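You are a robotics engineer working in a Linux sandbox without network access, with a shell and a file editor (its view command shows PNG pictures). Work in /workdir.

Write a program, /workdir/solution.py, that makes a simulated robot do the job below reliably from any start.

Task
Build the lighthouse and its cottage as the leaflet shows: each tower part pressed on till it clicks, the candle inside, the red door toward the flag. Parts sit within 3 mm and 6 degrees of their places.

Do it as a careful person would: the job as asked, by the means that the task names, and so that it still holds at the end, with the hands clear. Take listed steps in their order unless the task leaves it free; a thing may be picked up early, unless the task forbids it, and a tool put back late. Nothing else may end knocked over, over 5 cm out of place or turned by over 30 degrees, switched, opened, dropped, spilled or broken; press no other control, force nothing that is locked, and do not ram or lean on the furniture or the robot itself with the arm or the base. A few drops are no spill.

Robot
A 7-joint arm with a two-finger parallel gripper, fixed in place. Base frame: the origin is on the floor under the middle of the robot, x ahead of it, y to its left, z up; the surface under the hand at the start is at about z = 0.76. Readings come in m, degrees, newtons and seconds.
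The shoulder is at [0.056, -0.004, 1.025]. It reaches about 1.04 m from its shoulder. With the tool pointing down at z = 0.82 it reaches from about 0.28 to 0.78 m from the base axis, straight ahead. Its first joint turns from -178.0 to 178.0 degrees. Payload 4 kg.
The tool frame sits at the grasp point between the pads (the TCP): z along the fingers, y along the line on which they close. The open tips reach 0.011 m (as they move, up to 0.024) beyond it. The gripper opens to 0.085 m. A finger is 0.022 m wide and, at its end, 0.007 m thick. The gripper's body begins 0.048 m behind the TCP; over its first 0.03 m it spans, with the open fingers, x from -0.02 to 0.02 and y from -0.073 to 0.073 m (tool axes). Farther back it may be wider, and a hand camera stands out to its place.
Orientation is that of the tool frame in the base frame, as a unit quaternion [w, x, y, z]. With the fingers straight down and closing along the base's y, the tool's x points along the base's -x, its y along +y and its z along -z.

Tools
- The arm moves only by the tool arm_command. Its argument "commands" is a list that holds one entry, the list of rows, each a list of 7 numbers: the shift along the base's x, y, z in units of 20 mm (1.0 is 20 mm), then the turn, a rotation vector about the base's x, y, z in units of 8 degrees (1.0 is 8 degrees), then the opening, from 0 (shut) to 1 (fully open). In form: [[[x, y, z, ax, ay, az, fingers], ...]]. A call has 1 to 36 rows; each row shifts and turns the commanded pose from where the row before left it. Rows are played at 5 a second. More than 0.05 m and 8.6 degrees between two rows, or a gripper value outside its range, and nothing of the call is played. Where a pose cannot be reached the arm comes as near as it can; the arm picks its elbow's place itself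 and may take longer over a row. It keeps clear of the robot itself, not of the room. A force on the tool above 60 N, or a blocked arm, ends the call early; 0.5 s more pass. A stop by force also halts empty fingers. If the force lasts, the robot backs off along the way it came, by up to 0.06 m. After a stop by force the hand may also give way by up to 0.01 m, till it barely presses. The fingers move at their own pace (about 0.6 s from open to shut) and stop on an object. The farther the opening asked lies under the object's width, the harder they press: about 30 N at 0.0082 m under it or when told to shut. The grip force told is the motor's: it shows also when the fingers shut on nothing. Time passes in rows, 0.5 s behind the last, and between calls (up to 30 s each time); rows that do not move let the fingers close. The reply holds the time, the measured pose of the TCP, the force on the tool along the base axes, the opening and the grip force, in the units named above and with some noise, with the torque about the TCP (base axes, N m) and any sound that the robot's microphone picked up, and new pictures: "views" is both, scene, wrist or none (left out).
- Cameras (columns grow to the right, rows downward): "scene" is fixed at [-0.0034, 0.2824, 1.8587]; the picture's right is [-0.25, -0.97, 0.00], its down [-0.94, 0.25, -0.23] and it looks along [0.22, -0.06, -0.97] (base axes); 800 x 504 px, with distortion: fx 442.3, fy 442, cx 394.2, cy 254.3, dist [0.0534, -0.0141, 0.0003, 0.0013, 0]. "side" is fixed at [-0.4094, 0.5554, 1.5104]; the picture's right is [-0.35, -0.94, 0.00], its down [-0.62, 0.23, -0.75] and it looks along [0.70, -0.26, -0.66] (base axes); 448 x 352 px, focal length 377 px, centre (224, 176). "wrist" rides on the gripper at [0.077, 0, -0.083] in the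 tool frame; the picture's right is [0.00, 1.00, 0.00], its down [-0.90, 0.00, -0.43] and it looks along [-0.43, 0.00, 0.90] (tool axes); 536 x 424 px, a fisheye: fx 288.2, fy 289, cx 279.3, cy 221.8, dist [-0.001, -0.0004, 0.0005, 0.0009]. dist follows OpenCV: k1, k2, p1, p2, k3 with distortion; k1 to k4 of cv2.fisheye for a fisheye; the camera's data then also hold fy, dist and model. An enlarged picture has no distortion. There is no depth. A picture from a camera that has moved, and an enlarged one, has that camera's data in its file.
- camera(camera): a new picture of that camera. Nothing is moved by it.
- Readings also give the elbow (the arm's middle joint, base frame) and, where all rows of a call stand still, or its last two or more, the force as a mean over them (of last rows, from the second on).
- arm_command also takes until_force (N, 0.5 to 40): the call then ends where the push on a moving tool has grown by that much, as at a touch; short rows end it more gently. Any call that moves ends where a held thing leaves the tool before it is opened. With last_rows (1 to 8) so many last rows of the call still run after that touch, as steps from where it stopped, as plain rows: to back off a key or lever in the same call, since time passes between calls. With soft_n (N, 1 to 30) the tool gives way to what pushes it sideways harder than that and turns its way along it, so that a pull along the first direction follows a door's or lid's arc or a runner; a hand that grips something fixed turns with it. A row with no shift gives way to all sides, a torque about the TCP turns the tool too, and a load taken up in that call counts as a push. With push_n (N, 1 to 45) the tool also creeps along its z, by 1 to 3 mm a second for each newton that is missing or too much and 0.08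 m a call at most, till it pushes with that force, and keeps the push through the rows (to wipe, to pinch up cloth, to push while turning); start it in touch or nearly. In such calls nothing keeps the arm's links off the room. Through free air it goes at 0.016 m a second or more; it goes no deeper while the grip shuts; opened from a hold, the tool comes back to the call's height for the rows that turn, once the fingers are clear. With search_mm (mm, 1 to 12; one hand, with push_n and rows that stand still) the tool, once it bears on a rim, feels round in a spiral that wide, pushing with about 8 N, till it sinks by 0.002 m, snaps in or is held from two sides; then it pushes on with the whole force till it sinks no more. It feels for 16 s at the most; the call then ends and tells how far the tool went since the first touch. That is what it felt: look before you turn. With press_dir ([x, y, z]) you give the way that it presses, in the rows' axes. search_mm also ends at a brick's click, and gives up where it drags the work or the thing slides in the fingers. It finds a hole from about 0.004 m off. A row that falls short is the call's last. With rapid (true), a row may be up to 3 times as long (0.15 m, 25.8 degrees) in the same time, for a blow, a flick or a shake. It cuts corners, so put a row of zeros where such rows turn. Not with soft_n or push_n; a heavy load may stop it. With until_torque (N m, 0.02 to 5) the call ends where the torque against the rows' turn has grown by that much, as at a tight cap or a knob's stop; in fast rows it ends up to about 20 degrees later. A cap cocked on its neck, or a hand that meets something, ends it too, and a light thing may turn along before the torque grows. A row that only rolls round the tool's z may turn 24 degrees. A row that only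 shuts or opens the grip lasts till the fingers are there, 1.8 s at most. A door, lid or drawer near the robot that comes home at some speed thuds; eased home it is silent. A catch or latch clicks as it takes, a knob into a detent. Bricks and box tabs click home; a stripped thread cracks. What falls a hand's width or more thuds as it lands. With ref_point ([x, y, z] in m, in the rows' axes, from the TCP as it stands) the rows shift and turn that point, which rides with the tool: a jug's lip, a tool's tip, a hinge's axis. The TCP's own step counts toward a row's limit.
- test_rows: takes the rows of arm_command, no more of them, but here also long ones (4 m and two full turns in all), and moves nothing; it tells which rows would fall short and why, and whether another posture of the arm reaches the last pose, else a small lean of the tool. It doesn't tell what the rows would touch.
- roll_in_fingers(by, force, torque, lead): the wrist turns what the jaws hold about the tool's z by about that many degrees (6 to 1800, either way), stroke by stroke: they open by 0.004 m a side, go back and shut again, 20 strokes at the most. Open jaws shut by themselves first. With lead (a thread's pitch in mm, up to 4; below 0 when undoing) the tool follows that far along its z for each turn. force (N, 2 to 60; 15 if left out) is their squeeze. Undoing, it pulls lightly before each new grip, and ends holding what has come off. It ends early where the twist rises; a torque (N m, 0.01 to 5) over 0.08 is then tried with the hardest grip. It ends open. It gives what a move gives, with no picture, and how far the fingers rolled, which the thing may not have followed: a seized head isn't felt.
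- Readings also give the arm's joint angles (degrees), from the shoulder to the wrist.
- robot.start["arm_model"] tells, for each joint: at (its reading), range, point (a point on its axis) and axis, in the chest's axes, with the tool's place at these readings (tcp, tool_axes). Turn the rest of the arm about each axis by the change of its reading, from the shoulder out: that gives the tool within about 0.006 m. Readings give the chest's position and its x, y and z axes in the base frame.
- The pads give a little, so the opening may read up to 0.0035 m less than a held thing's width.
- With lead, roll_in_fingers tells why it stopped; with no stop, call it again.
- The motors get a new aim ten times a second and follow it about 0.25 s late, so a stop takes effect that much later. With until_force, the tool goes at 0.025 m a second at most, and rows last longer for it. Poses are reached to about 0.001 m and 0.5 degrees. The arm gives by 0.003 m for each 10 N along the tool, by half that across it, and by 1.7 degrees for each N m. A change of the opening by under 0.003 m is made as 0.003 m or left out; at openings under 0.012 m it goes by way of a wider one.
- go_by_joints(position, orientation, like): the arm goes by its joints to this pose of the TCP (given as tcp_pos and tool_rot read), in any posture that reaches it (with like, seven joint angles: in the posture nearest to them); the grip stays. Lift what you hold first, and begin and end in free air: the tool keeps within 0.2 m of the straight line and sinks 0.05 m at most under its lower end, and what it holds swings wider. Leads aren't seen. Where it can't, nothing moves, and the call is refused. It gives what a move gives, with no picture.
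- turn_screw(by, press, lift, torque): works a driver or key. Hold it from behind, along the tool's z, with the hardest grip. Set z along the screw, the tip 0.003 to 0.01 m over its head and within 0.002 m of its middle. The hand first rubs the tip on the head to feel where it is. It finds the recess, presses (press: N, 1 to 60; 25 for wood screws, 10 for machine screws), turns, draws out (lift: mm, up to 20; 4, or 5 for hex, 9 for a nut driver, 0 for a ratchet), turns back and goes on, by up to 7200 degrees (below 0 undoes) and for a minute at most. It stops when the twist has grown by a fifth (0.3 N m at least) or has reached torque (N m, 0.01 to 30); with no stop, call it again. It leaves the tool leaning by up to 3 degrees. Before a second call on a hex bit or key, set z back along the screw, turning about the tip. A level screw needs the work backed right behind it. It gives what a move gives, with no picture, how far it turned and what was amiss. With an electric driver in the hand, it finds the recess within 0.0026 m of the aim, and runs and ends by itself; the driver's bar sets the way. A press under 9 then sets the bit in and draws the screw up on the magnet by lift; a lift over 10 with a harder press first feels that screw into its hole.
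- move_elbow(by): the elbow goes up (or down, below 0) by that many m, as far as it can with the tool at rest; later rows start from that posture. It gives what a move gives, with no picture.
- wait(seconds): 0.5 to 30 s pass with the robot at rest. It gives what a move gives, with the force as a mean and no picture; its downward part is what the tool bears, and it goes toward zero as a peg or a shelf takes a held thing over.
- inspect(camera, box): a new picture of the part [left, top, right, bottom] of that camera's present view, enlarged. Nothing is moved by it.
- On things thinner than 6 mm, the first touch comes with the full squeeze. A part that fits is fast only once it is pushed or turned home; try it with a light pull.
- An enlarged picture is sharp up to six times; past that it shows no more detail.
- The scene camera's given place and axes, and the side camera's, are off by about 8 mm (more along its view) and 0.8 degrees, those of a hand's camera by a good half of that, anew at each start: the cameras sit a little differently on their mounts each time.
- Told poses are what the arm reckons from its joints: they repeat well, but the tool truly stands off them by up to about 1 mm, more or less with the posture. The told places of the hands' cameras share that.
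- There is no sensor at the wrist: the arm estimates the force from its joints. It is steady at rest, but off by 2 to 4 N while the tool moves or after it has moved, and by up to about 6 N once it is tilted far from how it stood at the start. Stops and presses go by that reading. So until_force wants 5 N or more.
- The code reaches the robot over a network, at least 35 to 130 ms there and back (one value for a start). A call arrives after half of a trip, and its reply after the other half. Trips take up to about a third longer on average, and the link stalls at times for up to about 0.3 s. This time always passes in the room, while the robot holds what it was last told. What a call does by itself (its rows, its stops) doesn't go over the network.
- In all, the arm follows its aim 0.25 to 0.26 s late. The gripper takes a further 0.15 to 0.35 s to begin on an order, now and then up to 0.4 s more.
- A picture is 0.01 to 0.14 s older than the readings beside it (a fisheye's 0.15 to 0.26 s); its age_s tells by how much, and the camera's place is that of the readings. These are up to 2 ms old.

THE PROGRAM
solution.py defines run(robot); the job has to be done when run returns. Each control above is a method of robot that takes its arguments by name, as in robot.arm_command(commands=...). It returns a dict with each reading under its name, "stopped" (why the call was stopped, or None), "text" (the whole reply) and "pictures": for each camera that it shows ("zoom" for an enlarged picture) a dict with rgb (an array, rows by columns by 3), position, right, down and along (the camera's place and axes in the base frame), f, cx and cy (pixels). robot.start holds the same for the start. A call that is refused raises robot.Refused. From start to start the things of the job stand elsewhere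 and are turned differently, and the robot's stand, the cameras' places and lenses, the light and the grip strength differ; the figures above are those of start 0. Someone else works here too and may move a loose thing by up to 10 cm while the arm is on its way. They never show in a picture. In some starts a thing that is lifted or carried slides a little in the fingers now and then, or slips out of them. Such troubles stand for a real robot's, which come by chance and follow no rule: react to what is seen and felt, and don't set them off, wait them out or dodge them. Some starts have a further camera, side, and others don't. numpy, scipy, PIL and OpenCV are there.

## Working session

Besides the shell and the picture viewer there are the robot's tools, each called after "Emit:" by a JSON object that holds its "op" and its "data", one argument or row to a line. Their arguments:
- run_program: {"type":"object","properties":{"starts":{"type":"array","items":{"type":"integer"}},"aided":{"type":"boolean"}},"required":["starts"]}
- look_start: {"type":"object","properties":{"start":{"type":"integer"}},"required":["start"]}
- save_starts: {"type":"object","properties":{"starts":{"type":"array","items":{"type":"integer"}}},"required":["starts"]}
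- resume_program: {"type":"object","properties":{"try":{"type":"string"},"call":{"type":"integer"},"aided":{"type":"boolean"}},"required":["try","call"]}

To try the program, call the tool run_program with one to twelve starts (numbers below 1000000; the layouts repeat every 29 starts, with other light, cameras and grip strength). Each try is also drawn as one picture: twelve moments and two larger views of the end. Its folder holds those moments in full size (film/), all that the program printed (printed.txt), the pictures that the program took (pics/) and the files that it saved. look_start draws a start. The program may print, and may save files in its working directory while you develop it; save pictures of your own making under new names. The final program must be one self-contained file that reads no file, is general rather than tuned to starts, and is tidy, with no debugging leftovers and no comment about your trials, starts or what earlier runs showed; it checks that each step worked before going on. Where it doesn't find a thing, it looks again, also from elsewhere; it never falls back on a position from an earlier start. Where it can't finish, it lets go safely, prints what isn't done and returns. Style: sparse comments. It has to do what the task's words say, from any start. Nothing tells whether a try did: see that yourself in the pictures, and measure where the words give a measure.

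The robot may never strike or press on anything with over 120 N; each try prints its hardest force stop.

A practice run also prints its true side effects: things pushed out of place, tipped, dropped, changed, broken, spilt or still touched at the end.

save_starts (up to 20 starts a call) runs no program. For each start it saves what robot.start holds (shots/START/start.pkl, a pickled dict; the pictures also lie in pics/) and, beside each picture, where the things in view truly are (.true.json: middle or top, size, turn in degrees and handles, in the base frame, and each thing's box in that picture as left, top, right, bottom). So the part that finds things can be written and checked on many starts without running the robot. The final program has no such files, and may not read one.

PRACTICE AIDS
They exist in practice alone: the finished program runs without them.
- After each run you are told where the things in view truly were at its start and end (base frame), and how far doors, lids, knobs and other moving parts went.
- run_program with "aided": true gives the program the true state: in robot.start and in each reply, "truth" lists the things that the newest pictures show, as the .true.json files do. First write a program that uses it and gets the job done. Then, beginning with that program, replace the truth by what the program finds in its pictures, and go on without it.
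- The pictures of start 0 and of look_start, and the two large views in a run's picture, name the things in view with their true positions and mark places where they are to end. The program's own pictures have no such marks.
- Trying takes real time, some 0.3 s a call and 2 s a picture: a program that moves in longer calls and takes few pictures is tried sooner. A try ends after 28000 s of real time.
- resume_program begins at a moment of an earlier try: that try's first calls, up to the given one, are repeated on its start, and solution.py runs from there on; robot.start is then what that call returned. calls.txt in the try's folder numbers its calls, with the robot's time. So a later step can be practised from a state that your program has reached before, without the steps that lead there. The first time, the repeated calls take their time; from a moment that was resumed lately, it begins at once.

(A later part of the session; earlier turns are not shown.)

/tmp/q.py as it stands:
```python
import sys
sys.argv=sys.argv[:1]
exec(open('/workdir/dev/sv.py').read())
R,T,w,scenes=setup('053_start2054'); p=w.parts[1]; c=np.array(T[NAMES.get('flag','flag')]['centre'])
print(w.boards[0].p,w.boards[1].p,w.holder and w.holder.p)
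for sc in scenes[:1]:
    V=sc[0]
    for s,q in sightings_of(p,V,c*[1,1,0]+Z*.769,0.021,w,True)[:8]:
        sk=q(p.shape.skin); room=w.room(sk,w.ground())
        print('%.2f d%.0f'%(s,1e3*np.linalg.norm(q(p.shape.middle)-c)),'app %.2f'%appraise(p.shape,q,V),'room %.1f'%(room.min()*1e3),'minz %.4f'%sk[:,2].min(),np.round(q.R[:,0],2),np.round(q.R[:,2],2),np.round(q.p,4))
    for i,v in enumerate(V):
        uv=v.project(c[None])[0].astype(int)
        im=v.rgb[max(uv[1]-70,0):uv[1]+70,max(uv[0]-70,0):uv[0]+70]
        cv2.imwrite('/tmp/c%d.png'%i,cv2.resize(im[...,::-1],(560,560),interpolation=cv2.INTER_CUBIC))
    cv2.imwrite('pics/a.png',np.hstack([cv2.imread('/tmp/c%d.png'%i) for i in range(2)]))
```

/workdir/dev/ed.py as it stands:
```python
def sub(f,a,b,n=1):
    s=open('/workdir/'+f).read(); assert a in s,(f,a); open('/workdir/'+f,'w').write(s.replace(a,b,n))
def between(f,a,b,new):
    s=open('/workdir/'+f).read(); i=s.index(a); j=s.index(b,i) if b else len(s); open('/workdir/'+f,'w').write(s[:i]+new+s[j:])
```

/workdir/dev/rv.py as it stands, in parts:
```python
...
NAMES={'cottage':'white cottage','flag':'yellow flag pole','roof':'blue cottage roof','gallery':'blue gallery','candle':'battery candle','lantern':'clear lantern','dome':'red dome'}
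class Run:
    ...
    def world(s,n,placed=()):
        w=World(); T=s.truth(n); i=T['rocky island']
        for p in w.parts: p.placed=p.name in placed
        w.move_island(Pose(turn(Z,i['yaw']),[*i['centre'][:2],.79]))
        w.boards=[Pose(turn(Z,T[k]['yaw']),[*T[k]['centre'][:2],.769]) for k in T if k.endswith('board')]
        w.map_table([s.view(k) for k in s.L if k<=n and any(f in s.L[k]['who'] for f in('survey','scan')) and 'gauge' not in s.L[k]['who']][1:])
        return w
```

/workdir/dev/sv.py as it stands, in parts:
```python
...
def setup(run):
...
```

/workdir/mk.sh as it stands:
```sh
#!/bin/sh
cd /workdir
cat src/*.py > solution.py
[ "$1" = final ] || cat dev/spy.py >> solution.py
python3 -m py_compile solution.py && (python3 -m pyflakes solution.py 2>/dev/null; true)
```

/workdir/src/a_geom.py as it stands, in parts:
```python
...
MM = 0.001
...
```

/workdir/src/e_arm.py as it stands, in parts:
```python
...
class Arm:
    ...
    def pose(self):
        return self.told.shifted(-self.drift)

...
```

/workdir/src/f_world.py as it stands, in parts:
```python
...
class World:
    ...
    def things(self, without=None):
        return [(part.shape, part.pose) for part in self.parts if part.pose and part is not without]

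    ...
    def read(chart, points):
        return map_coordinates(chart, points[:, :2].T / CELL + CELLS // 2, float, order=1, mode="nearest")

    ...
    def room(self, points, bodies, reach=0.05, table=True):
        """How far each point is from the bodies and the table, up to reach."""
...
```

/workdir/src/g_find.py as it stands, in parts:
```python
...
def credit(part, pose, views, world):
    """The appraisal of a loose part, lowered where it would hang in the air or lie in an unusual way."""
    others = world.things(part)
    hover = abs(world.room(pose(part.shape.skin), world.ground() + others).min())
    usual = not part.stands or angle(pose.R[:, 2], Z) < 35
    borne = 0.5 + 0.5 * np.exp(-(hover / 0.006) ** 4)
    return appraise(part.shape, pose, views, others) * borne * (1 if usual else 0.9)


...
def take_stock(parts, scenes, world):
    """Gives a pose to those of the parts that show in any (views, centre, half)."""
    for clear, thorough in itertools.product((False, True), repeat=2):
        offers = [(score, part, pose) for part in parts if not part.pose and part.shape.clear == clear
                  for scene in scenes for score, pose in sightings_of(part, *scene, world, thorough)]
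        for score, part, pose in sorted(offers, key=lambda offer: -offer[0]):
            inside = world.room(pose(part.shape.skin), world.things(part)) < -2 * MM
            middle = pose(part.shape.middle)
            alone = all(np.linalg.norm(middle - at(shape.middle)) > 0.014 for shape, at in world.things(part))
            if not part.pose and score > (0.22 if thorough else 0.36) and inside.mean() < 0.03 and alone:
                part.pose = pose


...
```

View /workdir/pics/a.png

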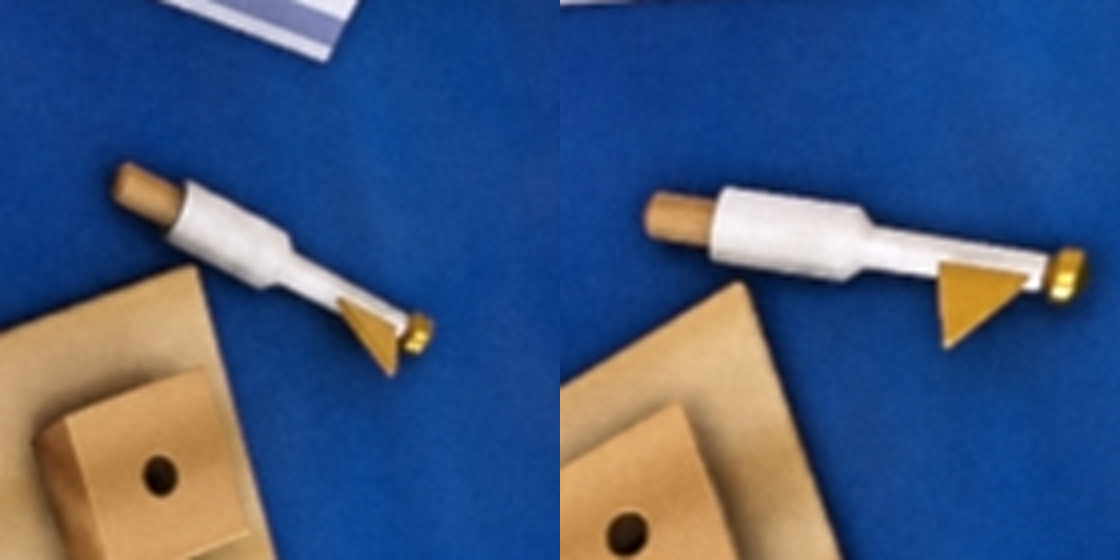

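```bash
cd /workdir && cat > /tmp/e.py <<'E'
exec(open('/workdir/dev/ed.py').read())
sub('src/g_find.py',"""    borne = 0.5 + 0.5 * np.exp(-(hover / 0.006) ** 4)
""","""    doubt = 0.0035 + 0.013 * np.linalg.norm(pose.p - views[0].pose.p)
    borne = 0.5 + 0.5 * np.exp(-(hover / doubt) ** 4)
""")
E
python3 /tmp/e.py; ./mk.sh; nproc; cat > dev/sv2.py <<'E'
import sys
run=sys.argv[1]; sys.argv=sys.argv[:1]
exec(open('/workdir/dev/sv.py').read())
R,T,w,scenes=setup(run); take_stock(w.parts,scenes,w)
out=[]
for p in w.parts:
    t=T.get(NAMES.get(p.name,p.name))
    if t is None: out.append('?'); continue
    out.append('%s:%s'%(p.name[:1]+p.name.split()[-1][:3],'--' if not p.pose else '%.0f'%(1e3*np.linalg.norm(p.pose(p.shape.middle)-np.array(t['centre'])))))
print(run,*out)
E
ls -d runs/053_* | xargs -n1 basename | OMP_NUM_THREADS=1 xargs -P 6 -n1 python3 dev/sv2.py
```

```text
2Traceback (most recent call last):
Traceback (most recent call last):
  File "/workdir/dev/sv2.py", line 4, in <module>
    R,T,w,scenes=setup(run); take_stock(w.parts,scenes,w)
                 ~~~~~^^^^^
  File "<string>", line 3, in setup
  File "<string>", line 10, in __init__
TypeError: can only concatenate str (not "function") to str
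  File "/workdir/dev/sv2.py", line 4, in <module>
    R,T,w,scenes=setup(run); take_stock(w.parts,scenes,w)
                 ~~~~~^^^^^
  File "<string>", line 3, in setup
  File "<string>", line 10, in __init__
TypeError: can only concatenate str (not "function") to str
Traceback (most recent call last):
  File "/workdir/dev/sv2.py", line 4, in <module>
    R,T,w,scenes=setup(run); take_stock(w.parts,scenes,w)
                 ~~~~~^^^^^
  File "<string>", line 3, in setup
  File "<string>", line 10, in __init__
TypeError: can only concatenate str (not "function") to str
Traceback (most recent call last):
  File "/workdir/dev/sv2.py", line 4, in <module>
    R,T,w,scenes=setup(run); take_stock(w.parts,scenes,w)
                 ~~~~~^^^^^
  File "<string>", line 3, in setup
  File "<string>", line 10, in __init__
TypeError: can only concatenate str (not "function") to str
Traceback (most recent call last):
  File "/workdir/dev/sv2.py", line 4, in <module>
    R,T,w,scenes=setup(run); take_stock(w.parts,scenes,w)
                 ~~~~~^^^^^
  File "<string>", line 3, in setup
  File "<string>", line 10, in __init__
TypeError: can only concatenate str (not "function") to str
Traceback (most recent call last):
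  File "/workdir/dev/sv2.py", line 4, in <module>
    R,T,w,scenes=setup(run); take_stock(w.parts,scenes,w)
                 ~~~~~^^^^^
  File "<string>", line 3, in setup
  File "<string>", line 10, in __init__
TypeError: can only concatenate str (not "function") to str
Traceback (most recent call last):
  File "/workdir/dev/sv2.py", line 4, in <module>
    R,T,w,scenes=setup(run); take_stock(w.parts,scenes,w)
                 ~~~~~^^^^^
  File "<string>", line 3, in setup
  File "<string>", line 10, in __init__
TypeError: can only concatenate str (not "function") to str
Traceback (most recent call last):
  File "/workdir/dev/sv2.py", line 4, in <module>
    R,T,w,scenes=setup(run); take_stock(w.parts,scenes,w)
                 ~~~~~^^^^^
  File "<string>", line 3, in setup
  File "<string>", line 10, in __init__
TypeError: can only concatenate str (not "function") to str
Traceback (most recent call last):
  File "/workdir/dev/sv2.py", line 4, in <module>
    R,T,w,scenes=setup(run); take_stock(w.parts,scenes,w)
                 ~~~~~^^^^^
  File "<string>", line 3, in setup
  File "<string>", line 10, in __init__
TypeError: can only concatenate str (not "function") to str
Traceback (most recent call last):
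  File "/workdir/dev/sv2.py", line 4, in <module>
    R,T,w,scenes=setup(run); take_stock(w.parts,scenes,w)
                 ~~~~~^^^^^
  File "<string>", line 3, in setup
  File "<string>", line 10, in __init__
TypeError: can only concatenate str (not "function") to str
Traceback (most recent call last):
  File "/workdir/dev/sv2.py", line 4, in <module>
    R,T,w,scenes=setup(run); take_stock(w.parts,scenes,w)
                 ~~~~~^^^^^
  File "<string>", line 3, in setup
  File "<string>", line 10, in __init__
TypeError: can only concatenate str (not "function") to str
Traceback (most recent call last):
  File "/workdir/dev/sv2.py", line 4, in <module>
    R,T,w,scenes=setup(run); take_stock(w.parts,scenes,w)
                 ~~~~~^^^^^
  File "<string>", line 3, in setup
  File "<string>", line 10, in __init__
TypeError: can only concatenate str (not "function") to str
```

```bash
cd /workdir && sed -i 's/^run=sys.argv/RUN=sys.argv/; s/setup(run)/setup(RUN)/; s/print(run,/print(RUN,/' dev/sv2.py && time (ls -d runs/053_* | xargs -n1 basename | OMP_NUM_THREADS=1 xargs -P 2 -n1 python3 dev/sv2.py 2>&1 | tail -20)
```

```text
053_start1104 ccot:2 ffla:2 rroo:1 lsto:3 lsto:3 ssto:2 ssto:2 ggal:4 ccan:1 llan:4 ddom:2
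053_start2002 ccot:1 ffla:2 rroo:2 lsto:2 lsto:2 ssto:2 ssto:1 ggal:2 ccan:1 llan:4 ddom:2
053_start2028 ccot:2 ffla:2 rroo:1 lsto:3 lsto:3 ssto:3 ssto:2 ggal:2 ccan:2 llan:3 ddom:1
053_start2066 ccot:3 ffla:2 rroo:1 lsto:0 lsto:1 ssto:3 ssto:2 ggal:0 ccan:2 llan:5 ddom:2
053_start2054 ccot:3 ffla:618 rroo:1 lsto:2 lsto:1 ssto:1 ssto:2 ggal:3 ccan:2 llan:4 ddom:2
053_start2073 ccot:1 ffla:2 rroo:2 lsto:2 lsto:1 ssto:2 ssto:1 ggal:1 ccan:2 llan:2 ddom:2
053_start2082 ccot:2 ffla:2 rroo:1 lsto:2 lsto:2 ssto:2 ssto:2 ggal:1 ccan:2 llan:4 ddom:1
053_start2086 ccot:2 ffla:3 rroo:2 lsto:4 lsto:2 ssto:3 ssto:2 ggal:1 ccan:3 llan:3 ddom:2
053_start2080 ccot:1 ffla:98 rroo:2 lsto:3 lsto:1 ssto:1 ssto:2 ggal:1 ccan:2 llan:1 ddom:1
053_start2091 ccot:0 ffla:1 rroo:1 lsto:3 lsto:2 ssto:2 ssto:2 ggal:1 ccan:1 llan:1 ddom:1
053_start2126 ccot:2 ffla:2 rroo:2 lsto:2 lsto:1 ssto:2 ssto:1 ggal:1 ccan:2 llan:5 ddom:2
053_start2154 ccot:2 ffla:2 rroo:1 lsto:2 lsto:1 ssto:2 ssto:2 ggal:2 ccan:1 llan:114 ddom:1
real	4m12.323s
user	7m48.155s
sys	0m3.020s
```

```bash
cd /workdir && python3 dev/sv.py 053_start2054 flag 053_start2080 flag 053_start2154 lantern; python3 /tmp/q.py
```

```text
053_start2054 {'name': 'yellow flag pole', 'centre': [0.799, 0.201, 0.776], 'size': [0.04, 0.013, 0.099], 'yaw': -174.0, 'tilt': 90, 'foot_top_z': [0.757, 0.795]} open [ True] [59.7]
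False 0.34 d8 cl51 t92 | 0.26 d296 cl32 t88 | 0.25 d286 cl10 t90 | 0.21 d256 cl16 t103 | 0.19 d252 cl21 t92 |
False 0.25 d633 cl0 t88 | 0.25 d618 cl-4 t95 | 0.24 d631 cl0 t90 | 0.23 d649 cl-8 t103 | 0.17 d623 cl0 t89 |
True 0.35 d8 cl51 t92 | 0.25 d286 cl10 t90 | 0.20 d278 cl16 t94 | 0.16 d301 cl32 t84 | 0.16 d13 cl48 t96 |
True 0.25 d618 cl-4 t95 | 0.24 d624 cl-0 t87 | 0.24 d660 cl-12 t76 | 0.18 d623 cl-1 t74 | 0.17 d824 cl-15 t75 |
053_start2080 {'name': 'yellow flag pole', 'centre': [0.756, 0.205, 0.764], 'size': [0.04, 0.013, 0.099], 'yaw': 35.0, 'tilt': 90, 'foot_top_z': [0.755, 0.774]} open [ True] [71.2]
False 0.53 d2 cl73 t91 | 0.29 d98 cl19 t90 | 0.25 d112 cl20 t85 | 0.25 d94 cl20 t87 | 0.22 d26 cl75 t91 |
False 0.25 d430 cl-1 t87 | 0.21 d437 cl-2 t89 | 0.21 d437 cl3 t85 | 0.21 d466 cl-1 t85 | 0.11 d449 cl-7 t80 |
True 0.53 d2 cl73 t91 | 0.52 d2 cl73 t91 | 0.52 d2 cl73 t91 | 0.52 d2 cl73 t91 | 0.35 d27 cl75 t91 |
True 0.25 d430 cl-1 t87 | 0.22 d432 cl-1 t95 | 0.21 d438 cl2 t87 | 0.21 d437 cl3 t85 | 0.20 d448 cl3 t83 |
053_start2154 {'name': 'clear lantern', 'centre': [0.533, 0.314, 0.788], 'size': [0.042, 0.042, 0.038], 'yaw': 36.0, 'tilt': 0, 'foot_top_z': [0.769, 0.807]} open [ True] [198.1]
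False 0.25 d627 cl-17 t23 | 0.23 d686 cl-8 t24 | 0.22 d623 cl-14 t21 | 0.20 d470 cl-10 t12 | 0.20 d631 cl-20 t25 |
False 0.27 d4 cl199 t1 | 0.22 d261 cl154 t25 | 0.20 d247 cl134 t21 | 0.18 d264 cl158 t27 | 0.17 d230 cl158 t22 |
True 0.25 d550 cl304 t89 | 0.23 d483 cl-17 t88 | 0.23 d397 cl115 t92 | 0.21 d449 cl61 t87 | 0.20 d391 cl155 t92 |
True 0.29 d114 cl164 t88 | 0.29 d115 cl160 t89 | 0.26 d114 cl162 t92 | 0.25 d112 cl176 t89 | 0.25 d116 cl186 t87 |
[0.6 0.2 0.8] [0.2 0.7 0.8] [0.7 0.2 0.8]
0.35 d8 app 0.39 room -6.7 minz 0.7533 [-0.7 -0.1  0.7] [ 0.1 -1.  -0. ] [0.8 0.3 0.8]
0.34 d8 app 0.39 room -6.9 minz 0.7531 [-0.7 -0.1  0.7] [ 0.1 -1.  -0. ] [0.8 0.3 0.8]
0.34 d8 app 0.38 room -6.9 minz 0.7531 [-0.7 -0.1  0.7] [ 0.1 -1.  -0. ] [0.8 0.3 0.8]
0.34 d8 app 0.38 room -6.9 minz 0.7531 [-0.7 -0.1  0.7] [ 0.1 -1.  -0. ] [0.8 0.3 0.8]
0.23 d34 app 0.30 room -9.0 minz 0.7510 [1.  0.1 0.1] [ 0.1 -1.  -0. ] [0.8 0.3 0.8]
0.22 d30 app 0.28 room -8.7 minz 0.7513 [0.9 0.1 0.4] [ 0.1 -1.  -0. ] [0.8 0.3 0.8]
0.20 d28 app 0.26 room -8.8 minz 0.7512 [0.8 0.1 0.6] [ 0.1 -1.   0. ] [0.8 0.3 0.8]
0.18 d35 app 0.27 room -10.3 minz 0.7497 [1.  0.1 0.1] [ 0.1 -1.   0. ] [0.8 0.2 0.8]
```

```bash
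cd /workdir && cat > /tmp/e.py <<'E'
exec(open('/workdir/dev/ed.py').read())
sub('src/g_find.py',"""world.room(pose(part.shape.skin), world.things(part)) < -2 * MM""","""world.room(pose(part.shape.skin), world.things(part), table=False) < -2 * MM""")
E
python3 /tmp/e.py; ./mk.sh; time (ls -d runs/053_* | xargs -n1 basename | OMP_NUM_THREADS=1 xargs -P 2 -n1 python3 dev/sv2.py 2>&1 | tail -20)
```

```text
053_start1104 ccot:2 ffla:2 rroo:1 lsto:3 lsto:3 ssto:2 ssto:2 ggal:4 ccan:1 llan:4 ddom:2
053_start2002 ccot:1 ffla:2 rroo:2 lsto:2 lsto:2 ssto:2 ssto:1 ggal:2 ccan:1 llan:4 ddom:2
053_start2028 ccot:2 ffla:2 rroo:1 lsto:3 lsto:3 ssto:3 ssto:2 ggal:2 ccan:2 llan:3 ddom:1
053_start2066 ccot:3 ffla:2 rroo:1 lsto:0 lsto:1 ssto:3 ssto:2 ggal:0 ccan:2 llan:5 ddom:2
053_start2054 ccot:3 ffla:8 rroo:1 lsto:2 lsto:1 ssto:1 ssto:2 ggal:3 ccan:2 llan:4 ddom:2
053_start2073 ccot:1 ffla:2 rroo:2 lsto:2 lsto:1 ssto:2 ssto:1 ggal:1 ccan:2 llan:2 ddom:2
053_start2080 ccot:1 ffla:2 rroo:2 lsto:3 lsto:1 ssto:1 ssto:2 ggal:1 ccan:2 llan:1 ddom:1
053_start2082 ccot:2 ffla:2 rroo:1 lsto:2 lsto:2 ssto:2 ssto:2 ggal:1 ccan:2 llan:4 ddom:1
053_start2086 ccot:2 ffla:3 rroo:2 lsto:4 lsto:2 ssto:3 ssto:2 ggal:1 ccan:3 llan:3 ddom:2
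053_start2091 ccot:0 ffla:1 rroo:1 lsto:3 lsto:2 ssto:2 ssto:2 ggal:1 ccan:1 llan:1 ddom:1
053_start2126 ccot:2 ffla:2 rroo:2 lsto:2 lsto:1 ssto:2 ssto:1 ggal:1 ccan:2 llan:5 ddom:2
053_start2154 ccot:2 ffla:2 rroo:1 lsto:2 lsto:1 ssto:2 ssto:2 ggal:2 ccan:1 llan:114 ddom:1
real	3m27.962s
user	6m34.037s
sys	0m2.865s
```

```bash
cd /workdir && ./mk.sh final && awk 'length>120{print FILENAME": "FNR}' solution.py; grep -n -i "truth\|spy\|open(\|imwrite\|pickle\|debug\|start [0-9]" solution.py; grep -n "print(" solution.py; head -30 solution.py; wc -l solution.py
```

```text
2046:        print(f"Stopped, {trouble}.")
2049:            print(f"Not in place: the {part.name}.")
2051:            print(f"In place, but not heard to click: the {part.name}.")
2053:    print(f"{placed} of {len(parts)} parts are in place and {builder.arm.snaps} joints have clicked.")
"""Builds the toy lighthouse of the leaflet, guided by the hand camera."""
import contextlib
import functools
import itertools

import cv2
import numpy as np
from scipy.ndimage import map_coordinates
from scipy.optimize import least_squares
from scipy.spatial import ConvexHull
from scipy.spatial.transform import Rotation

MM = 0.001
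X, Y, Z = np.eye(3)


# ---------------------------------------------------------------- geometry

def unit(v):
    v = np.asarray(v, float)
    return v / np.maximum(np.linalg.norm(v, axis=-1, keepdims=True), 1e-12)


def spin(vector):
    return cv2.Rodrigues(np.asarray(vector, float))[0]


def turn(axis, degrees):
    return spin(unit(axis) * np.radians(degrees))

2053 solution.py
```

Emit:
{"op": "run_program", "data": {
  "starts": [5034,5035,5036,5037,5038,5039,5040,5041,5042,5043,5044,5045]
}}

```text
start 5034: the program ran to its end; ended at 920 s after 610 calls; force stops 0; side effects: none; picture: runs/054_start5034/film.png
truly, at the start (base frame, m): rocky island middle [0.424, 0.445, 0.78], turned -128.0 degrees; battery candle middle [0.703, 0.327, 0.785], turned 72.0 degrees; white cottage middle [0.628, 0.245, 0.787], turned -134.0 degrees; blue cottage roof middle [0.582, 0.1, 0.78], turned 110.0 degrees; yellow flag pole middle [0.716, 0.147, 0.772], turned -62.0 degrees; large white storey middle [0.284, 0.67, 0.788], turned -44.0 degrees; large red storey middle [0.04, 0.667, 0.788], turned 141.0 degrees; small white storey middle [0.145, 0.571, 0.788], turned 64.0 degrees; small red storey middle [0.252, 0.611, 0.788], turned 135.0 degrees; blue gallery middle [0.188, 0.678, 0.781], turned -44.0 degrees; clear lantern middle [0.508, 0.307, 0.788], turned 26.0 degrees; red dome middle [0.515, 0.162, 0.785], turned 119.0 degrees; tower board middle [0.188, 0.678, 0.764], turned -44.0 degrees; cottage board middle [0.62, 0.246, 0.775], turned -45.0 degrees; lighthouse leaflet middle [0.594, 0.636, 0.893], turned -45.0 degrees
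truly, at the end (base frame, m): rocky island middle [0.424, 0.445, 0.78], turned -128.0 degrees; battery candle middle [0.463, 0.476, 0.957], turned 94.0 degrees; white cottage middle [0.399, 0.403, 0.808], turned -128.0 degrees; blue cottage roof middle [0.399, 0.403, 0.833], turned 52.0 degrees; yellow flag pole middle [0.365, 0.45, 0.822], turned -127.0 degrees; large white storey middle [0.463, 0.476, 0.814], turned -38.0 degrees; large red storey middle [0.463, 0.476, 0.846], turned 104.0 degrees; small white storey middle [0.463, 0.476, 0.878], turned 51.0 degrees; small red storey middle [0.463, 0.476, 0.91], turned 112.0 degrees; blue gallery middle [0.463, 0.476, 0.935], turned -66.0 degrees; clear lantern middle [0.463, 0.476, 0.96], turned 48.0 degrees; red dome middle [0.463, 0.476, 0.99], turned 126.0 degrees; cottage board middle [0.62, 0.246, 0.775], turned -45.0 degrees; lighthouse leaflet middle [0.594, 0.636, 0.893], turned -45.0 degrees; tower board middle [0.188, 0.678, 0.764], turned -44.0 degrees
11 of 11 parts are in place and 7 joints have clicked.

start 5035: the program ran to its end; ended at 870 s after 593 calls; force stops 0; side effects: none; picture: runs/054_start5035/film.png
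truly, at the start (base frame, m): rocky island middle [0.468, 0.412, 0.78], turned -42.0 degrees; battery candle middle [0.626, 0.177, 0.785], turned 87.0 degrees; white cottage middle [0.751, 0.255, 0.787], turned -138.0 degrees; blue cottage roof middle [0.68, 0.208, 0.782], turned 126.0 degrees; yellow flag pole middle [0.651, 0.075, 0.772], turned -55.0 degrees; large white storey middle [0.242, 0.453, 0.786], turned -30.0 degrees; large red storey middle [0.238, 0.591, 0.788], turned 115.0 degrees; small white storey middle [0.196, 0.747, 0.788], turned 93.0 degrees; small red storey middle [0.145, 0.545, 0.785], turned 138.0 degrees; blue gallery middle [0.337, 0.559, 0.781], turned -179.0 degrees; clear lantern middle [0.692, 0.301, 0.788], turned 3.0 degrees; red dome middle [0.599, 0.115, 0.788], turned 63.0 degrees; tower board middle [0.254, 0.625, 0.764], turned -43.0 degrees
truly, at the end (base frame, m): rocky island middle [0.468, 0.413, 0.78], turned -42.0 degrees; battery candle middle [0.44, 0.454, 0.957], turned 120.0 degrees; white cottage middle [0.509, 0.384, 0.808], turned -42.0 degrees; blue cottage roof middle [0.509, 0.384, 0.833], turned 138.0 degrees; yellow flag pole middle [0.46, 0.354, 0.822], turned -40.0 degrees; large white storey middle [0.441, 0.454, 0.813], turned -42.0 degrees; large red storey middle [0.441, 0.454, 0.846], turned 88.0 degrees; small white storey middle [0.441, 0.454, 0.878], turned 47.0 degrees; small red storey middle [0.441, 0.454, 0.91], turned 128.0 degrees; blue gallery middle [0.441, 0.454, 0.935], turned 170.0 degrees; clear lantern middle [0.441, 0.454, 0.959], turned 20.0 degrees; red dome middle [0.441, 0.454, 0.99], turned 99.0 degrees; lighthouse leaflet middle [0.664, 0.565, 0.893], turned -45.0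 degrees; cottage board middle [0.691, 0.175, 0.775], turned -45.0 degrees; tower board middle [0.254, 0.625, 0.764], turned -43.0 degrees
11 of 11 parts are in place and 7 joints have clicked.

start 5036: the program ran to its end; ended at 976 s after 627 calls; force stops 0; side effects: none; picture: runs/054_start5036/film.png
truly, at the start (base frame, m): rocky island middle [0.398, 0.391, 0.78], turned -46.0 degrees; battery candle middle [0.441, 0.236, 0.772], turned -136.0 degrees; white cottage middle [0.592, 0.27, 0.787], turned -54.0 degrees; blue cottage roof middle [0.69, 0.041, 0.78], turned 11.0 degrees; yellow flag pole middle [0.607, 0.07, 0.773], turned 5.0 degrees; large white storey middle [0.208, 0.58, 0.788], turned 51.0 degrees; large red storey middle [0.189, 0.466, 0.788], turned 97.0 degrees; small white storey middle [0.077, 0.724, 0.786], turned -121.0 degrees; small red storey middle [0.097, 0.515, 0.788], turned 109.0 degrees; blue gallery middle [0.077, 0.612, 0.781], turned -139.0 degrees; clear lantern middle [0.561, -0.024, 0.785], turned 137.0 degrees; red dome middle [0.475, 0.109, 0.788], turned -45.0 degrees; lighthouse leaflet middle [0.558, 0.53, 0.893], turned -45.0 degrees; tower board middle [0.146, 0.587, 0.764], turned -47.0 degrees; cottage board middle [0.581, 0.139, 0.775], turned -44.0 degrees
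truly, at the end (base frame, m): rocky island middle [0.399, 0.391, 0.78], turned -46.0 degrees; battery candle middle [0.374, 0.434, 0.957], turned 74.0 degrees; white cottage middle [0.437, 0.36, 0.808], turned -46.0 degrees; blue cottage roof middle [0.436, 0.36, 0.833], turned -47.0 degrees; yellow flag pole middle [0.385, 0.333, 0.822], turned -47.0 degrees; large white storey middle [0.374, 0.434, 0.814], turned 44.0 degrees; large red storey middle [0.374, 0.434, 0.846], turned 65.0 degrees; small white storey middle [0.374, 0.434, 0.878], turned -137.0 degrees; small red storey middle [0.374, 0.434, 0.91], turned 77.0 degrees; blue gallery middle [0.374, 0.434, 0.935], turned 175.0 degrees; clear lantern middle [0.374, 0.434, 0.96], turned 133.0 degrees; red dome middle [0.374, 0.434, 0.99], turned -15.0 degrees; lighthouse leaflet middle [0.558, 0.53, 0.893], turned -45.0 degrees; cottage board middle [0.581, 0.139, 0.775], turned -44.0 degrees; tower board middle [0.146, 0.587, 0.764], turned -47.0 degrees
11 of 11 parts are in place and 7 joints have clicked.

start 5037: the program ran to its end; ended at 974 s after 643 calls; force stops 0; side effects: none; picture: runs/054_start5037/film.png
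truly, at the start (base frame, m): rocky island middle [0.477, 0.385, 0.78], turned -45.0 degrees; battery candle middle [0.613, 0.181, 0.785], turned -175.0 degrees; white cottage middle [0.661, 0.142, 0.787], turned 58.0 degrees; blue cottage roof middle [0.767, 0.095, 0.782], turned -165.0 degrees; yellow flag pole middle [0.632, 0.053, 0.77], turned -65.0 degrees; large white storey middle [0.326, 0.529, 0.788], turned 145.0 degrees; large red storey middle [0.184, 0.588, 0.788], turned -67.0 degrees; small white storey middle [0.194, 0.718, 0.788], turned -137.0 degrees; small red storey middle [0.219, 0.482, 0.788], turned 127.0 degrees; blue gallery middle [0.237, 0.651, 0.781], turned -131.0 degrees; clear lantern middle [0.576, 0.237, 0.788], turned 55.0 degrees; red dome middle [0.68, 0.277, 0.788], turned -141.0 degrees
truly, at the end (base frame, m): rocky island middle [0.477, 0.385, 0.78], turned -45.0 degrees; battery candle middle [0.452, 0.428, 0.957], turned -146.0 degrees; white cottage middle [0.516, 0.355, 0.808], turned -45.0 degrees; blue cottage roof middle [0.517, 0.355, 0.833], turned -46.0 degrees; yellow flag pole middle [0.465, 0.327, 0.822], turned -44.0 degrees; large white storey middle [0.452, 0.428, 0.813], turned 135.0 degrees; large red storey middle [0.452, 0.428, 0.845], turned -97.0 degrees; small white storey middle [0.452, 0.428, 0.877], turned -135.0 degrees; small red storey middle [0.452, 0.427, 0.909], turned 113.0 degrees; blue gallery middle [0.452, 0.427, 0.935], turned -129.0 degrees; clear lantern middle [0.452, 0.427, 0.959], turned 72.0 degrees; red dome middle [0.452, 0.427, 0.989], turned -111.0 degrees; cottage board middle [0.687, 0.17, 0.775], turned -43.0 degrees; lighthouse leaflet middle [0.664, 0.566, 0.893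], turned -45.0 degrees; tower board middle [0.234, 0.624, 0.764], turned -43.0 degrees
11 of 11 parts are in place and 7 joints have clicked.

start 5038: the program ran to its end; ended at 898 s after 599 calls; force stops 0; side effects: none; picture: runs/054_start5038/film.png
truly, at the start (base frame, m): rocky island middle [0.419, 0.288, 0.78], turned -137.0 degrees; battery candle middle [0.781, 0.104, 0.785], turned 24.0 degrees; white cottage middle [0.624, 0.112, 0.787], turned 141.0 degrees; blue cottage roof middle [0.722, -0.074, 0.78], turned -31.0 degrees; yellow flag pole middle [0.756, 0.205, 0.764], turned 35.0 degrees; large white storey middle [0.324, 0.46, 0.788], turned 67.0 degrees; large red storey middle [0.099, 0.549, 0.788], turned 56.0 degrees; small white storey middle [0.157, 0.639, 0.786], turned 128.0 degrees; small red storey middle [0.147, 0.416, 0.788], turned -158.0 degrees; blue gallery middle [0.222, 0.503, 0.781], turned -48.0 degrees; clear lantern middle [0.582, 0.164, 0.788], turned 35.0 degrees; red dome middle [0.588, 0.05, 0.788], turned 120.0 degrees; tower board middle [0.222, 0.503, 0.764], turned -48.0 degrees; lighthouse leaflet middle [0.629, 0.46, 0.893], turned -45.0 degrees
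truly, at the end (base frame, m): rocky island middle [0.419, 0.288, 0.78], turned -137.0 degrees; battery candle middle [0.462, 0.312, 0.957], turned -18.0 degrees; white cottage middle [0.387, 0.251, 0.808], turned -137.0 degrees; blue cottage roof middle [0.388, 0.251, 0.833], turned -137.0 degrees; yellow flag pole middle [0.361, 0.302, 0.822], turned -136.0 degrees; large white storey middle [0.462, 0.312, 0.814], turned 43.0 degrees; large red storey middle [0.462, 0.312, 0.846], turned 9.0 degrees; small white storey middle [0.462, 0.312, 0.878], turned 42.0 degrees; small red storey middle [0.462, 0.312, 0.91], turned 156.0 degrees; blue gallery middle [0.462, 0.312, 0.935], turned -80.0 degrees; clear lantern middle [0.462, 0.312, 0.96], turned 48.0 degrees; red dome middle [0.462, 0.312, 0.99], turned 148.0 degrees; cottage board middle [0.655, 0.069, 0.775], turned -45.0 degrees; tower board middle [0.222, 0.503, 0.764], turned -48.0 degrees; lighthouse leaflet middle [0.629, 0.46, 0.893], turned -45.0 degrees
11 of 11 parts are in place and 7 joints have clicked.

start 5039: the program ran to its end; ended at 866 s after 554 calls; force stops 0; side effects: none; picture: runs/054_start5039/film.png
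truly, at the start (base frame, m): rocky island middle [0.35, 0.418, 0.78], turned -161.0 degrees; battery candle middle [0.571, 0.359, 0.785], turned 75.0 degrees; white cottage middle [0.574, 0.242, 0.787], turned -120.0 degrees; blue cottage roof middle [0.726, 0.145, 0.779], turned 41.0 degrees; yellow flag pole middle [0.619, 0.182, 0.773], turned -43.0 degrees; large white storey middle [0.145, 0.65, 0.788], turned -171.0 degrees; large red storey middle [0.051, 0.736, 0.788], turned 72.0 degrees; small white storey middle [0.205, 0.574, 0.788], turned 75.0 degrees; small red storey middle [0.041, 0.596, 0.788], turned 122.0 degrees; blue gallery middle [0.11, 0.532, 0.781], turned -14.0 degrees; clear lantern middle [0.53, 0.32, 0.788], turned 149.0 degrees; red dome middle [0.427, 0.188, 0.787], turned 12.0 degrees; lighthouse leaflet middle [0.558, 0.601, 0.893], turned -45.0 degrees; cottage board middle [0.585, 0.21, 0.775], turned -45.0 degrees
truly, at the end (base frame, m): rocky island middle [0.349, 0.421, 0.78], turned -162.0 degrees; battery candle middle [0.399, 0.424, 0.957], turned 93.0 degrees; white cottage middle [0.305, 0.4, 0.808], turned -162.0 degrees; blue cottage roof middle [0.305, 0.4, 0.833], turned -162.0 degrees; yellow flag pole middle [0.303, 0.458, 0.822], turned -162.0 degrees; large white storey middle [0.399, 0.424, 0.814], turned -162.0 degrees; large red storey middle [0.399, 0.424, 0.846], turned 30.0 degrees; small white storey middle [0.399, 0.424, 0.878], turned 19.0 degrees; small red storey middle [0.399, 0.424, 0.91], turned 80.0 degrees; blue gallery middle [0.399, 0.424, 0.935], turned -41.0 degrees; clear lantern middle [0.399, 0.424, 0.96], turned 168.0 degrees; red dome middle [0.399, 0.424, 0.99], turned 17.0 degrees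; cottage board middle [0.585, 0.21, 0.775], turned -45.0 degrees; lighthouse leaflet middle [0.558, 0.601, 0.893], turned -45.0 degrees; tower board middle [0.109, 0.656, 0.764], turned -44.0 degrees
11 of 11 parts are in place and 7 joints have clicked.

start 5040: the program ran to its end; ended at 1000 s after 628 calls; force stops 0; side effects: none; picture: runs/054_start5040/film.png
truly, at the start (base frame, m): rocky island middle [0.446, 0.35, 0.78], turned 42.0 degrees; battery candle middle [0.542, 0.209, 0.785], turned 2.0 degrees; white cottage middle [0.71, 0.142, 0.787], turned -120.0 degrees; blue cottage roof middle [0.671, -0.039, 0.782], turned 87.0 degrees; yellow flag pole middle [0.803, 0.126, 0.773], turned 168.0 degrees; large white storey middle [0.305, 0.574, 0.788], turned -45.0 degrees; large red storey middle [0.115, 0.545, 0.788], turned -65.0 degrees; small white storey middle [0.297, 0.465, 0.786], turned 122.0 degrees; small red storey middle [0.21, 0.397, 0.784], turned -83.0 degrees; blue gallery middle [0.211, 0.616, 0.781], turned 101.0 degrees; clear lantern middle [0.699, 0.231, 0.788], turned -55.0 degrees; red dome middle [0.655, 0.085, 0.788], turned 52.0 degrees; cottage board middle [0.656, 0.136, 0.775], turned -45.0 degrees
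truly, at the end (base frame, m): rocky island middle [0.446, 0.35, 0.78], turned 42.0 degrees; battery candle middle [0.403, 0.326, 0.957], turned 29.0 degrees; white cottage middle [0.478, 0.387, 0.808], turned 42.0 degrees; blue cottage roof middle [0.479, 0.387, 0.833], turned 42.0 degrees; yellow flag pole middle [0.504, 0.334, 0.822], turned 41.0 degrees; large white storey middle [0.403, 0.326, 0.814], turned -48.0 degrees; large red storey middle [0.403, 0.326, 0.846], turned -98.0 degrees; small white storey middle [0.403, 0.326, 0.878], turned 43.0 degrees; small red storey middle [0.403, 0.326, 0.91], turned -102.0 degrees; blue gallery middle [0.403, 0.326, 0.935], turned 67.0 degrees; clear lantern middle [0.403, 0.326, 0.96], turned -30.0 degrees; red dome middle [0.403, 0.326, 0.99], turned 94.0 degrees; lighthouse leaflet middle [0.629, 0.53, 0.893], turned -45.0 degrees; cottage board middle [0.656, 0.136, 0.775], turned -45.0 degrees; tower board middle [0.21, 0.585, 0.764], turned -45.0 degrees
11 of 11 parts are in place and 7 joints have clicked.

start 5041: the program ran to its end; ended at 866 s after 573 calls; force stops 0; side effects: none; picture: runs/054_start5041/film.png
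truly, at the start (base frame, m): rocky island middle [0.417, 0.436, 0.78], turned -126.0 degrees; battery candle middle [0.573, 0.115, 0.785], turned -41.0 degrees; white cottage middle [0.624, 0.257, 0.787], turned 3.0 degrees; blue cottage roof middle [0.645, 0.105, 0.782], turned 60.0 degrees; yellow flag pole middle [0.799, 0.201, 0.776], turned -174.0 degrees; large white storey middle [0.281, 0.658, 0.788], turned -45.0 degrees; large red storey middle [0.067, 0.693, 0.788], turned -82.0 degrees; small white storey middle [0.128, 0.786, 0.788], turned 40.0 degrees; small red storey middle [0.211, 0.526, 0.788], turned -22.0 degrees; blue gallery middle [0.154, 0.624, 0.781], turned -113.0 degrees; clear lantern middle [0.542, 0.324, 0.788], turned -1.0 degrees; red dome middle [0.543, 0.2, 0.788], turned 150.0 degrees; tower board middle [0.186, 0.669, 0.764], turned -45.0 degrees
truly, at the end (base frame, m): rocky island middle [0.418, 0.436, 0.78], turned -126.0 degrees; battery candle middle [0.455, 0.468, 0.957], turned -17.0 degrees; white cottage middle [0.394, 0.393, 0.808], turned -126.0 degrees; blue cottage roof middle [0.394, 0.392, 0.833], turned 54.0 degrees; yellow flag pole middle [0.358, 0.439, 0.822], turned -125.0 degrees; large white storey middle [0.455, 0.468, 0.814], turned -35.0 degrees; large red storey middle [0.455, 0.468, 0.846], turned -133.0 degrees; small white storey middle [0.455, 0.468, 0.878], turned -36.0 degrees; small red storey middle [0.455, 0.468, 0.91], turned -57.0 degrees; blue gallery middle [0.455, 0.468, 0.935], turned -149.0 degrees; clear lantern middle [0.455, 0.468, 0.96], turned 8.0 degrees; red dome middle [0.455, 0.468, 0.99], turned 174.0 degrees; cottage board middle [0.616, 0.239, 0.775], turned -46.0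 degrees; lighthouse leaflet middle [0.594, 0.636, 0.893], turned -45.0 degrees; tower board middle [0.186, 0.669, 0.764], turned -45.0 degrees
11 of 11 parts are in place and 7 joints have clicked.

start 5042: the program ran to its end; ended at 1057 s after 687 calls; force stops 0; side effects: none; picture: runs/054_start5042/film.png
truly, at the start (base frame, m): rocky island middle [0.365, 0.413, 0.78], turned -138.0 degrees; battery candle middle [0.518, 0.373, 0.772], turned 43.0 degrees; white cottage middle [0.625, 0.302, 0.787], turned 145.0 degrees; blue cottage roof middle [0.63, 0.112, 0.782], turned 16.0 degrees; yellow flag pole middle [0.703, 0.151, 0.77], turned 54.0 degrees; large white storey middle [0.206, 0.605, 0.788], turned 121.0 degrees; large red storey middle [-0.006, 0.706, 0.786], turned 40.0 degrees; small white storey middle [0.126, 0.743, 0.788], turned -44.0 degrees; small red storey middle [0.109, 0.546, 0.788], turned 119.0 degrees; blue gallery middle [0.139, 0.647, 0.781], turned -44.0 degrees; clear lantern middle [0.446, 0.279, 0.786], turned 32.0 degrees; red dome middle [0.473, 0.167, 0.788], turned -102.0 degrees; cottage board middle [0.585, 0.212, 0.775], turned -46.0 degrees
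truly, at the end (base frame, m): rocky island middle [0.366, 0.413, 0.78], turned -138.0 degrees; battery candle middle [0.41, 0.436, 0.957], turned 77.0 degrees; white cottage middle [0.333, 0.376, 0.808], turned -139.0 degrees; blue cottage roof middle [0.333, 0.375, 0.833], turned -139.0 degrees; yellow flag pole middle [0.308, 0.428, 0.822], turned -137.0 degrees; large white storey middle [0.409, 0.436, 0.814], turned 132.0 degrees; large red storey middle [0.409, 0.436, 0.846], turned -37.0 degrees; small white storey middle [0.409, 0.436, 0.878], turned -48.0 degrees; small red storey middle [0.409, 0.436, 0.91], turned 86.0 degrees; blue gallery middle [0.409, 0.436, 0.935], turned -52.0 degrees; clear lantern middle [0.409, 0.436, 0.96], turned 119.0 degrees; red dome middle [0.409, 0.436, 0.99], turned -104.0 degrees; cottage board middle [0.585, 0.212, 0.775], turned -46.0 degrees; lighthouse leaflet middle [0.558, 0.601, 0.893], turned -45.0 degrees; tower board middle [0.139, 0.647, 0.764], turned -44.0 degrees
11 of 11 parts are in place and 7 joints have clicked.

start 5043: the program ran to its end; ended at 972 s after 645 calls; force stops 0; side effects: none; picture: runs/054_start5043/film.png
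truly, at the start (base frame, m): rocky island middle [0.471, 0.424, 0.78], turned -139.0 degrees; battery candle middle [0.811, 0.142, 0.785], turned 23.0 degrees; white cottage middle [0.718, 0.222, 0.787], turned -138.0 degrees; blue cottage roof middle [0.758, 0.104, 0.782], turned 54.0 degrees; yellow flag pole middle [0.64, 0.319, 0.77], turned -142.0 degrees; large white storey middle [0.348, 0.602, 0.788], turned 47.0 degrees; large red storey middle [0.149, 0.636, 0.788], turned -87.0 degrees; small white storey middle [0.194, 0.779, 0.787], turned 50.0 degrees; small red storey middle [0.263, 0.54, 0.788], turned 4.0 degrees; blue gallery middle [0.278, 0.662, 0.781], turned -47.0 degrees; clear lantern middle [0.81, 0.217, 0.788], turned -150.0 degrees; red dome middle [0.644, 0.145, 0.788], turned -78.0 degrees; cottage board middle [0.718, 0.211, 0.775], turned -51.0 degrees
truly, at the end (base frame, m): rocky island middle [0.471, 0.424, 0.78], turned -139.0 degrees; battery candle middle [0.516, 0.447, 0.957], turned 34.0 degrees; white cottage middle [0.438, 0.388, 0.808], turned -140.0 degrees; blue cottage roof middle [0.439, 0.388, 0.833], turned -139.0 degrees; yellow flag pole middle [0.414, 0.441, 0.822], turned -139.0 degrees; large white storey middle [0.516, 0.447, 0.814], turned 40.0 degrees; large red storey middle [0.516, 0.447, 0.846], turned -121.0 degrees; small white storey middle [0.516, 0.447, 0.878], turned -49.0 degrees; small red storey middle [0.516, 0.447, 0.91], turned -15.0 degrees; blue gallery middle [0.516, 0.447, 0.935], turned -84.0 degrees; clear lantern middle [0.516, 0.447, 0.96], turned -145.0 degrees; red dome middle [0.516, 0.447, 0.99], turned -52.0 degrees; cottage board middle [0.718, 0.211, 0.775], turned -51.0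 degrees; tower board middle [0.278, 0.662, 0.764], turned -47.0 degrees; lighthouse leaflet middle [0.7, 0.601, 0.893], turned -45.0 degrees
11 of 11 parts are in place and 7 joints have clicked.

start 5044: the program ran to its end; ended at 909 s after 612 calls; force stops 0; side effects: none; picture: runs/054_start5044/film.png
truly, at the start (base frame, m): rocky island middle [0.395, 0.417, 0.78], turned -132.0 degrees; battery candle middle [0.515, 0.248, 0.785], turned 82.0 degrees; white cottage middle [0.619, 0.171, 0.787], turned 108.0 degrees; blue cottage roof middle [0.587, 0.068, 0.782], turned 155.0 degrees; yellow flag pole middle [0.481, 0.302, 0.772], turned 115.0 degrees; large white storey middle [0.26, 0.63, 0.788], turned -42.0 degrees; large red storey middle [0.089, 0.747, 0.788], turned -94.0 degrees; small white storey middle [0.112, 0.605, 0.788], turned -149.0 degrees; small red storey middle [0.16, 0.524, 0.788], turned 175.0 degrees; blue gallery middle [0.013, 0.66, 0.781], turned 159.0 degrees; clear lantern middle [0.547, 0.359, 0.788], turned 25.0 degrees; red dome middle [0.482, 0.173, 0.788], turned -94.0 degrees
truly, at the end (base frame, m): rocky island middle [0.395, 0.417, 0.78], turned -132.0 degrees; battery candle middle [0.436, 0.444, 0.957], turned 101.0 degrees; white cottage middle [0.367, 0.376, 0.808], turned -132.0 degrees; blue cottage roof middle [0.368, 0.376, 0.833], turned 49.0 degrees; yellow flag pole middle [0.336, 0.425, 0.822], turned -131.0 degrees; large white storey middle [0.436, 0.445, 0.814], turned -44.0 degrees; large red storey middle [0.436, 0.445, 0.846], turned -135.0 degrees; small white storey middle [0.436, 0.445, 0.878], turned 139.0 degrees; small red storey middle [0.436, 0.445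, 0.91], turned 149.0 degrees; blue gallery middle [0.436, 0.445, 0.935], turned 118.0 degrees; clear lantern middle [0.436, 0.445, 0.96], turned 41.0 degrees; red dome middle [0.436, 0.445, 0.99], turned -61.0 degrees; cottage board middle [0.571, 0.205, 0.775], turned -50.0 degrees; lighthouse leaflet middle [0.558, 0.601, 0.893], turned -45.0 degrees; tower board middle [0.166, 0.657, 0.764], turned -44.0 degrees
11 of 11 parts are in place and 7 joints have clicked.

start 5045: the program ran to its end; ended at 888 s after 591 calls; force stops 0; side effects: none; picture: runs/054_start5045/film.png
truly, at the start (base frame, m): rocky island middle [0.53, 0.383, 0.78], turned -33.0 degrees; battery candle middle [0.673, 0.154, 0.785], turned -88.0 degrees; white cottage middle [0.801, 0.138, 0.787], turned 173.0 degrees; blue cottage roof middle [0.761, 0.04, 0.782], turned 116.0 degrees; yellow flag pole middle [0.636, 0.211, 0.77], turned -133.0 degrees; large white storey middle [0.137, 0.644, 0.785], turned 158.0 degrees; large red storey middle [0.364, 0.497, 0.788], turned -70.0 degrees; small white storey middle [0.272, 0.73, 0.788], turned 29.0 degrees; small red storey middle [0.295, 0.55, 0.788], turned 115.0 degrees; blue gallery middle [0.32, 0.662, 0.781], turned -67.0 degrees; clear lantern middle [0.771, 0.299, 0.788], turned 170.0 degrees; red dome middle [0.714, 0.212, 0.788], turned -31.0 degrees; tower board middle [0.321, 0.631, 0.764], turned -44.0 degrees
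truly, at the end (base frame, m): rocky island middle [0.53, 0.383, 0.78], turned -33.0 degrees; battery candle middle [0.496, 0.42, 0.957], turned -62.0 degrees; white cottage middle [0.574, 0.361, 0.808], turned -33.0 degrees; blue cottage roof middle [0.574, 0.361, 0.833], turned 146.0 degrees; yellow flag pole middle [0.53, 0.323, 0.822], turned -35.0 degrees; large white storey middle [0.496, 0.42, 0.814], turned 148.0 degrees; large red storey middle [0.496, 0.42, 0.846], turned -88.0 degrees; small white storey middle [0.496, 0.42, 0.878], turned -33.0 degrees; small red storey middle [0.496, 0.42, 0.91], turned 95.0 degrees; blue gallery middle [0.496, 0.42, 0.935], turned -86.0 degrees; clear lantern middle [0.496, 0.42, 0.96], turned -164.0 degrees; red dome middle [0.496, 0.42, 0.99], turned -36.0 degrees; cottage board middle [0.765, 0.175, 0.775], turned -44.0 degrees; lighthouse leaflet middle [0.735, 0.566, 0.893], turned -45.0 degrees; tower board middle [0.321, 0.631, 0.764], turned -44.0 degrees
11 of 11 parts are in place and 7 joints have clicked.
```

View /workdir/runs/054_start5041/film.png

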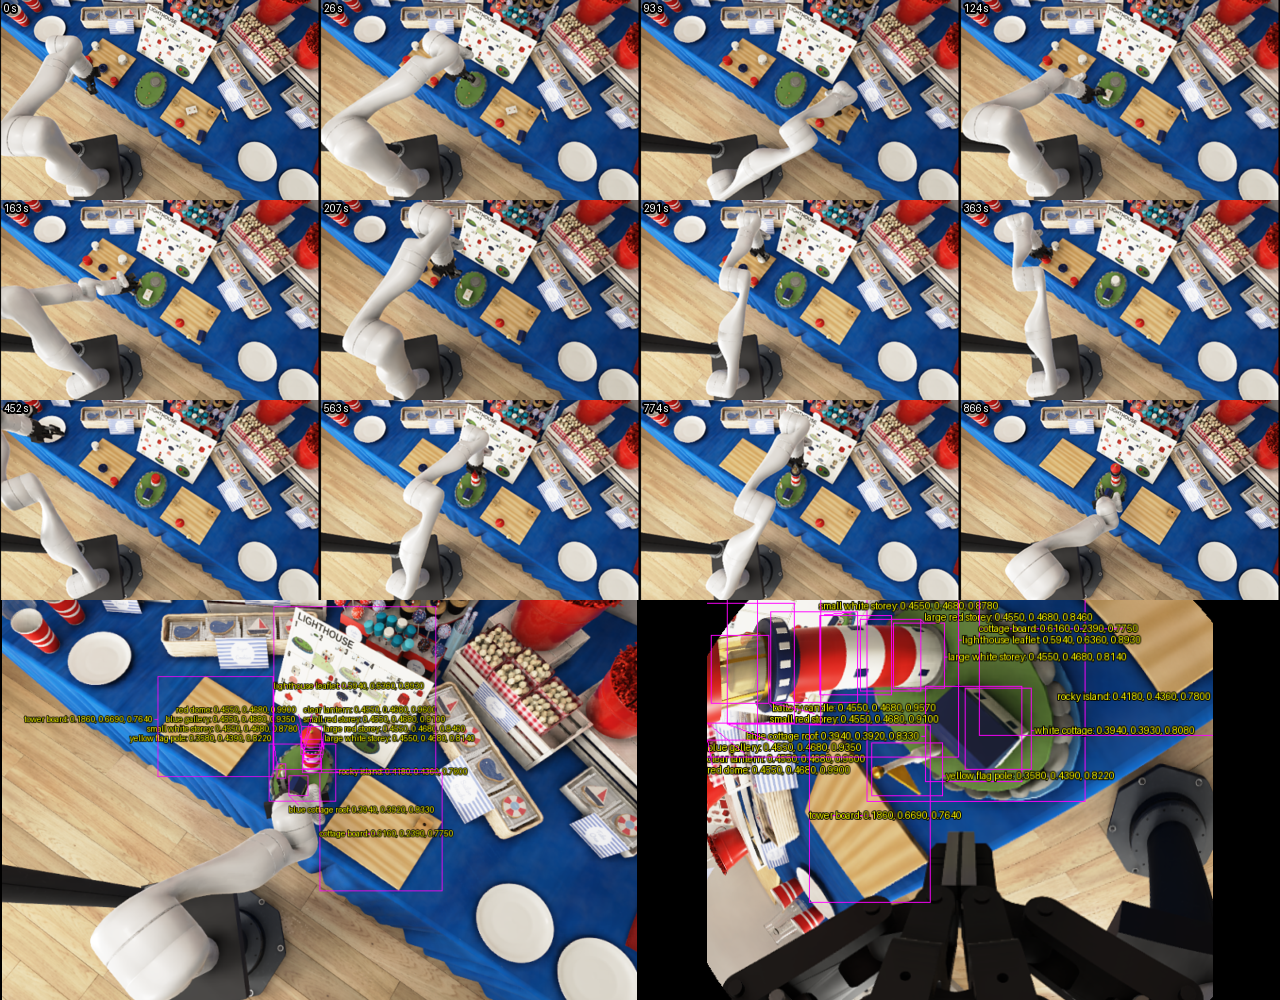

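```bash
cd /workdir; ls runs/054_start5041 runs/054_start5041/film; for d in runs/054_*; do echo $d $(grep -c . $d/calls.txt) $(grep -ci "thud" $d/calls.txt) $(grep -ci "click" $d/calls.txt); done; tail -3 runs/054_start5042/calls.txt | cut -c1-300
```

```text
runs/054_start5041:
calls.txt
film
film.png
pics
printed.txt
solution.py

runs/054_start5041/film:
00_0s.png
01_26s.png
02_93s.png
03_124s.png
04_163s.png
05_207s.png
06_291s.png
07_363s.png
08_452s.png
09_563s.png
10_774s.png
11_866s.png
runs/054_start5034 610 0 0
runs/054_start5035 593 0 0
runs/054_start5036 627 0 0
runs/054_start5037 643 0 0
runs/054_start5038 599 0 0
runs/054_start5039 554 0 0
runs/054_start5040 628 0 0
runs/054_start5041 572 0 0
runs/054_start5042 686 0 0
runs/054_start5043 645 0 0
runs/054_start5044 612 0 0
runs/054_start5045 591 0 0
684 1052.1 s test_rows
685 1056.7 s arm_command
686 1056.8 s inspect
```

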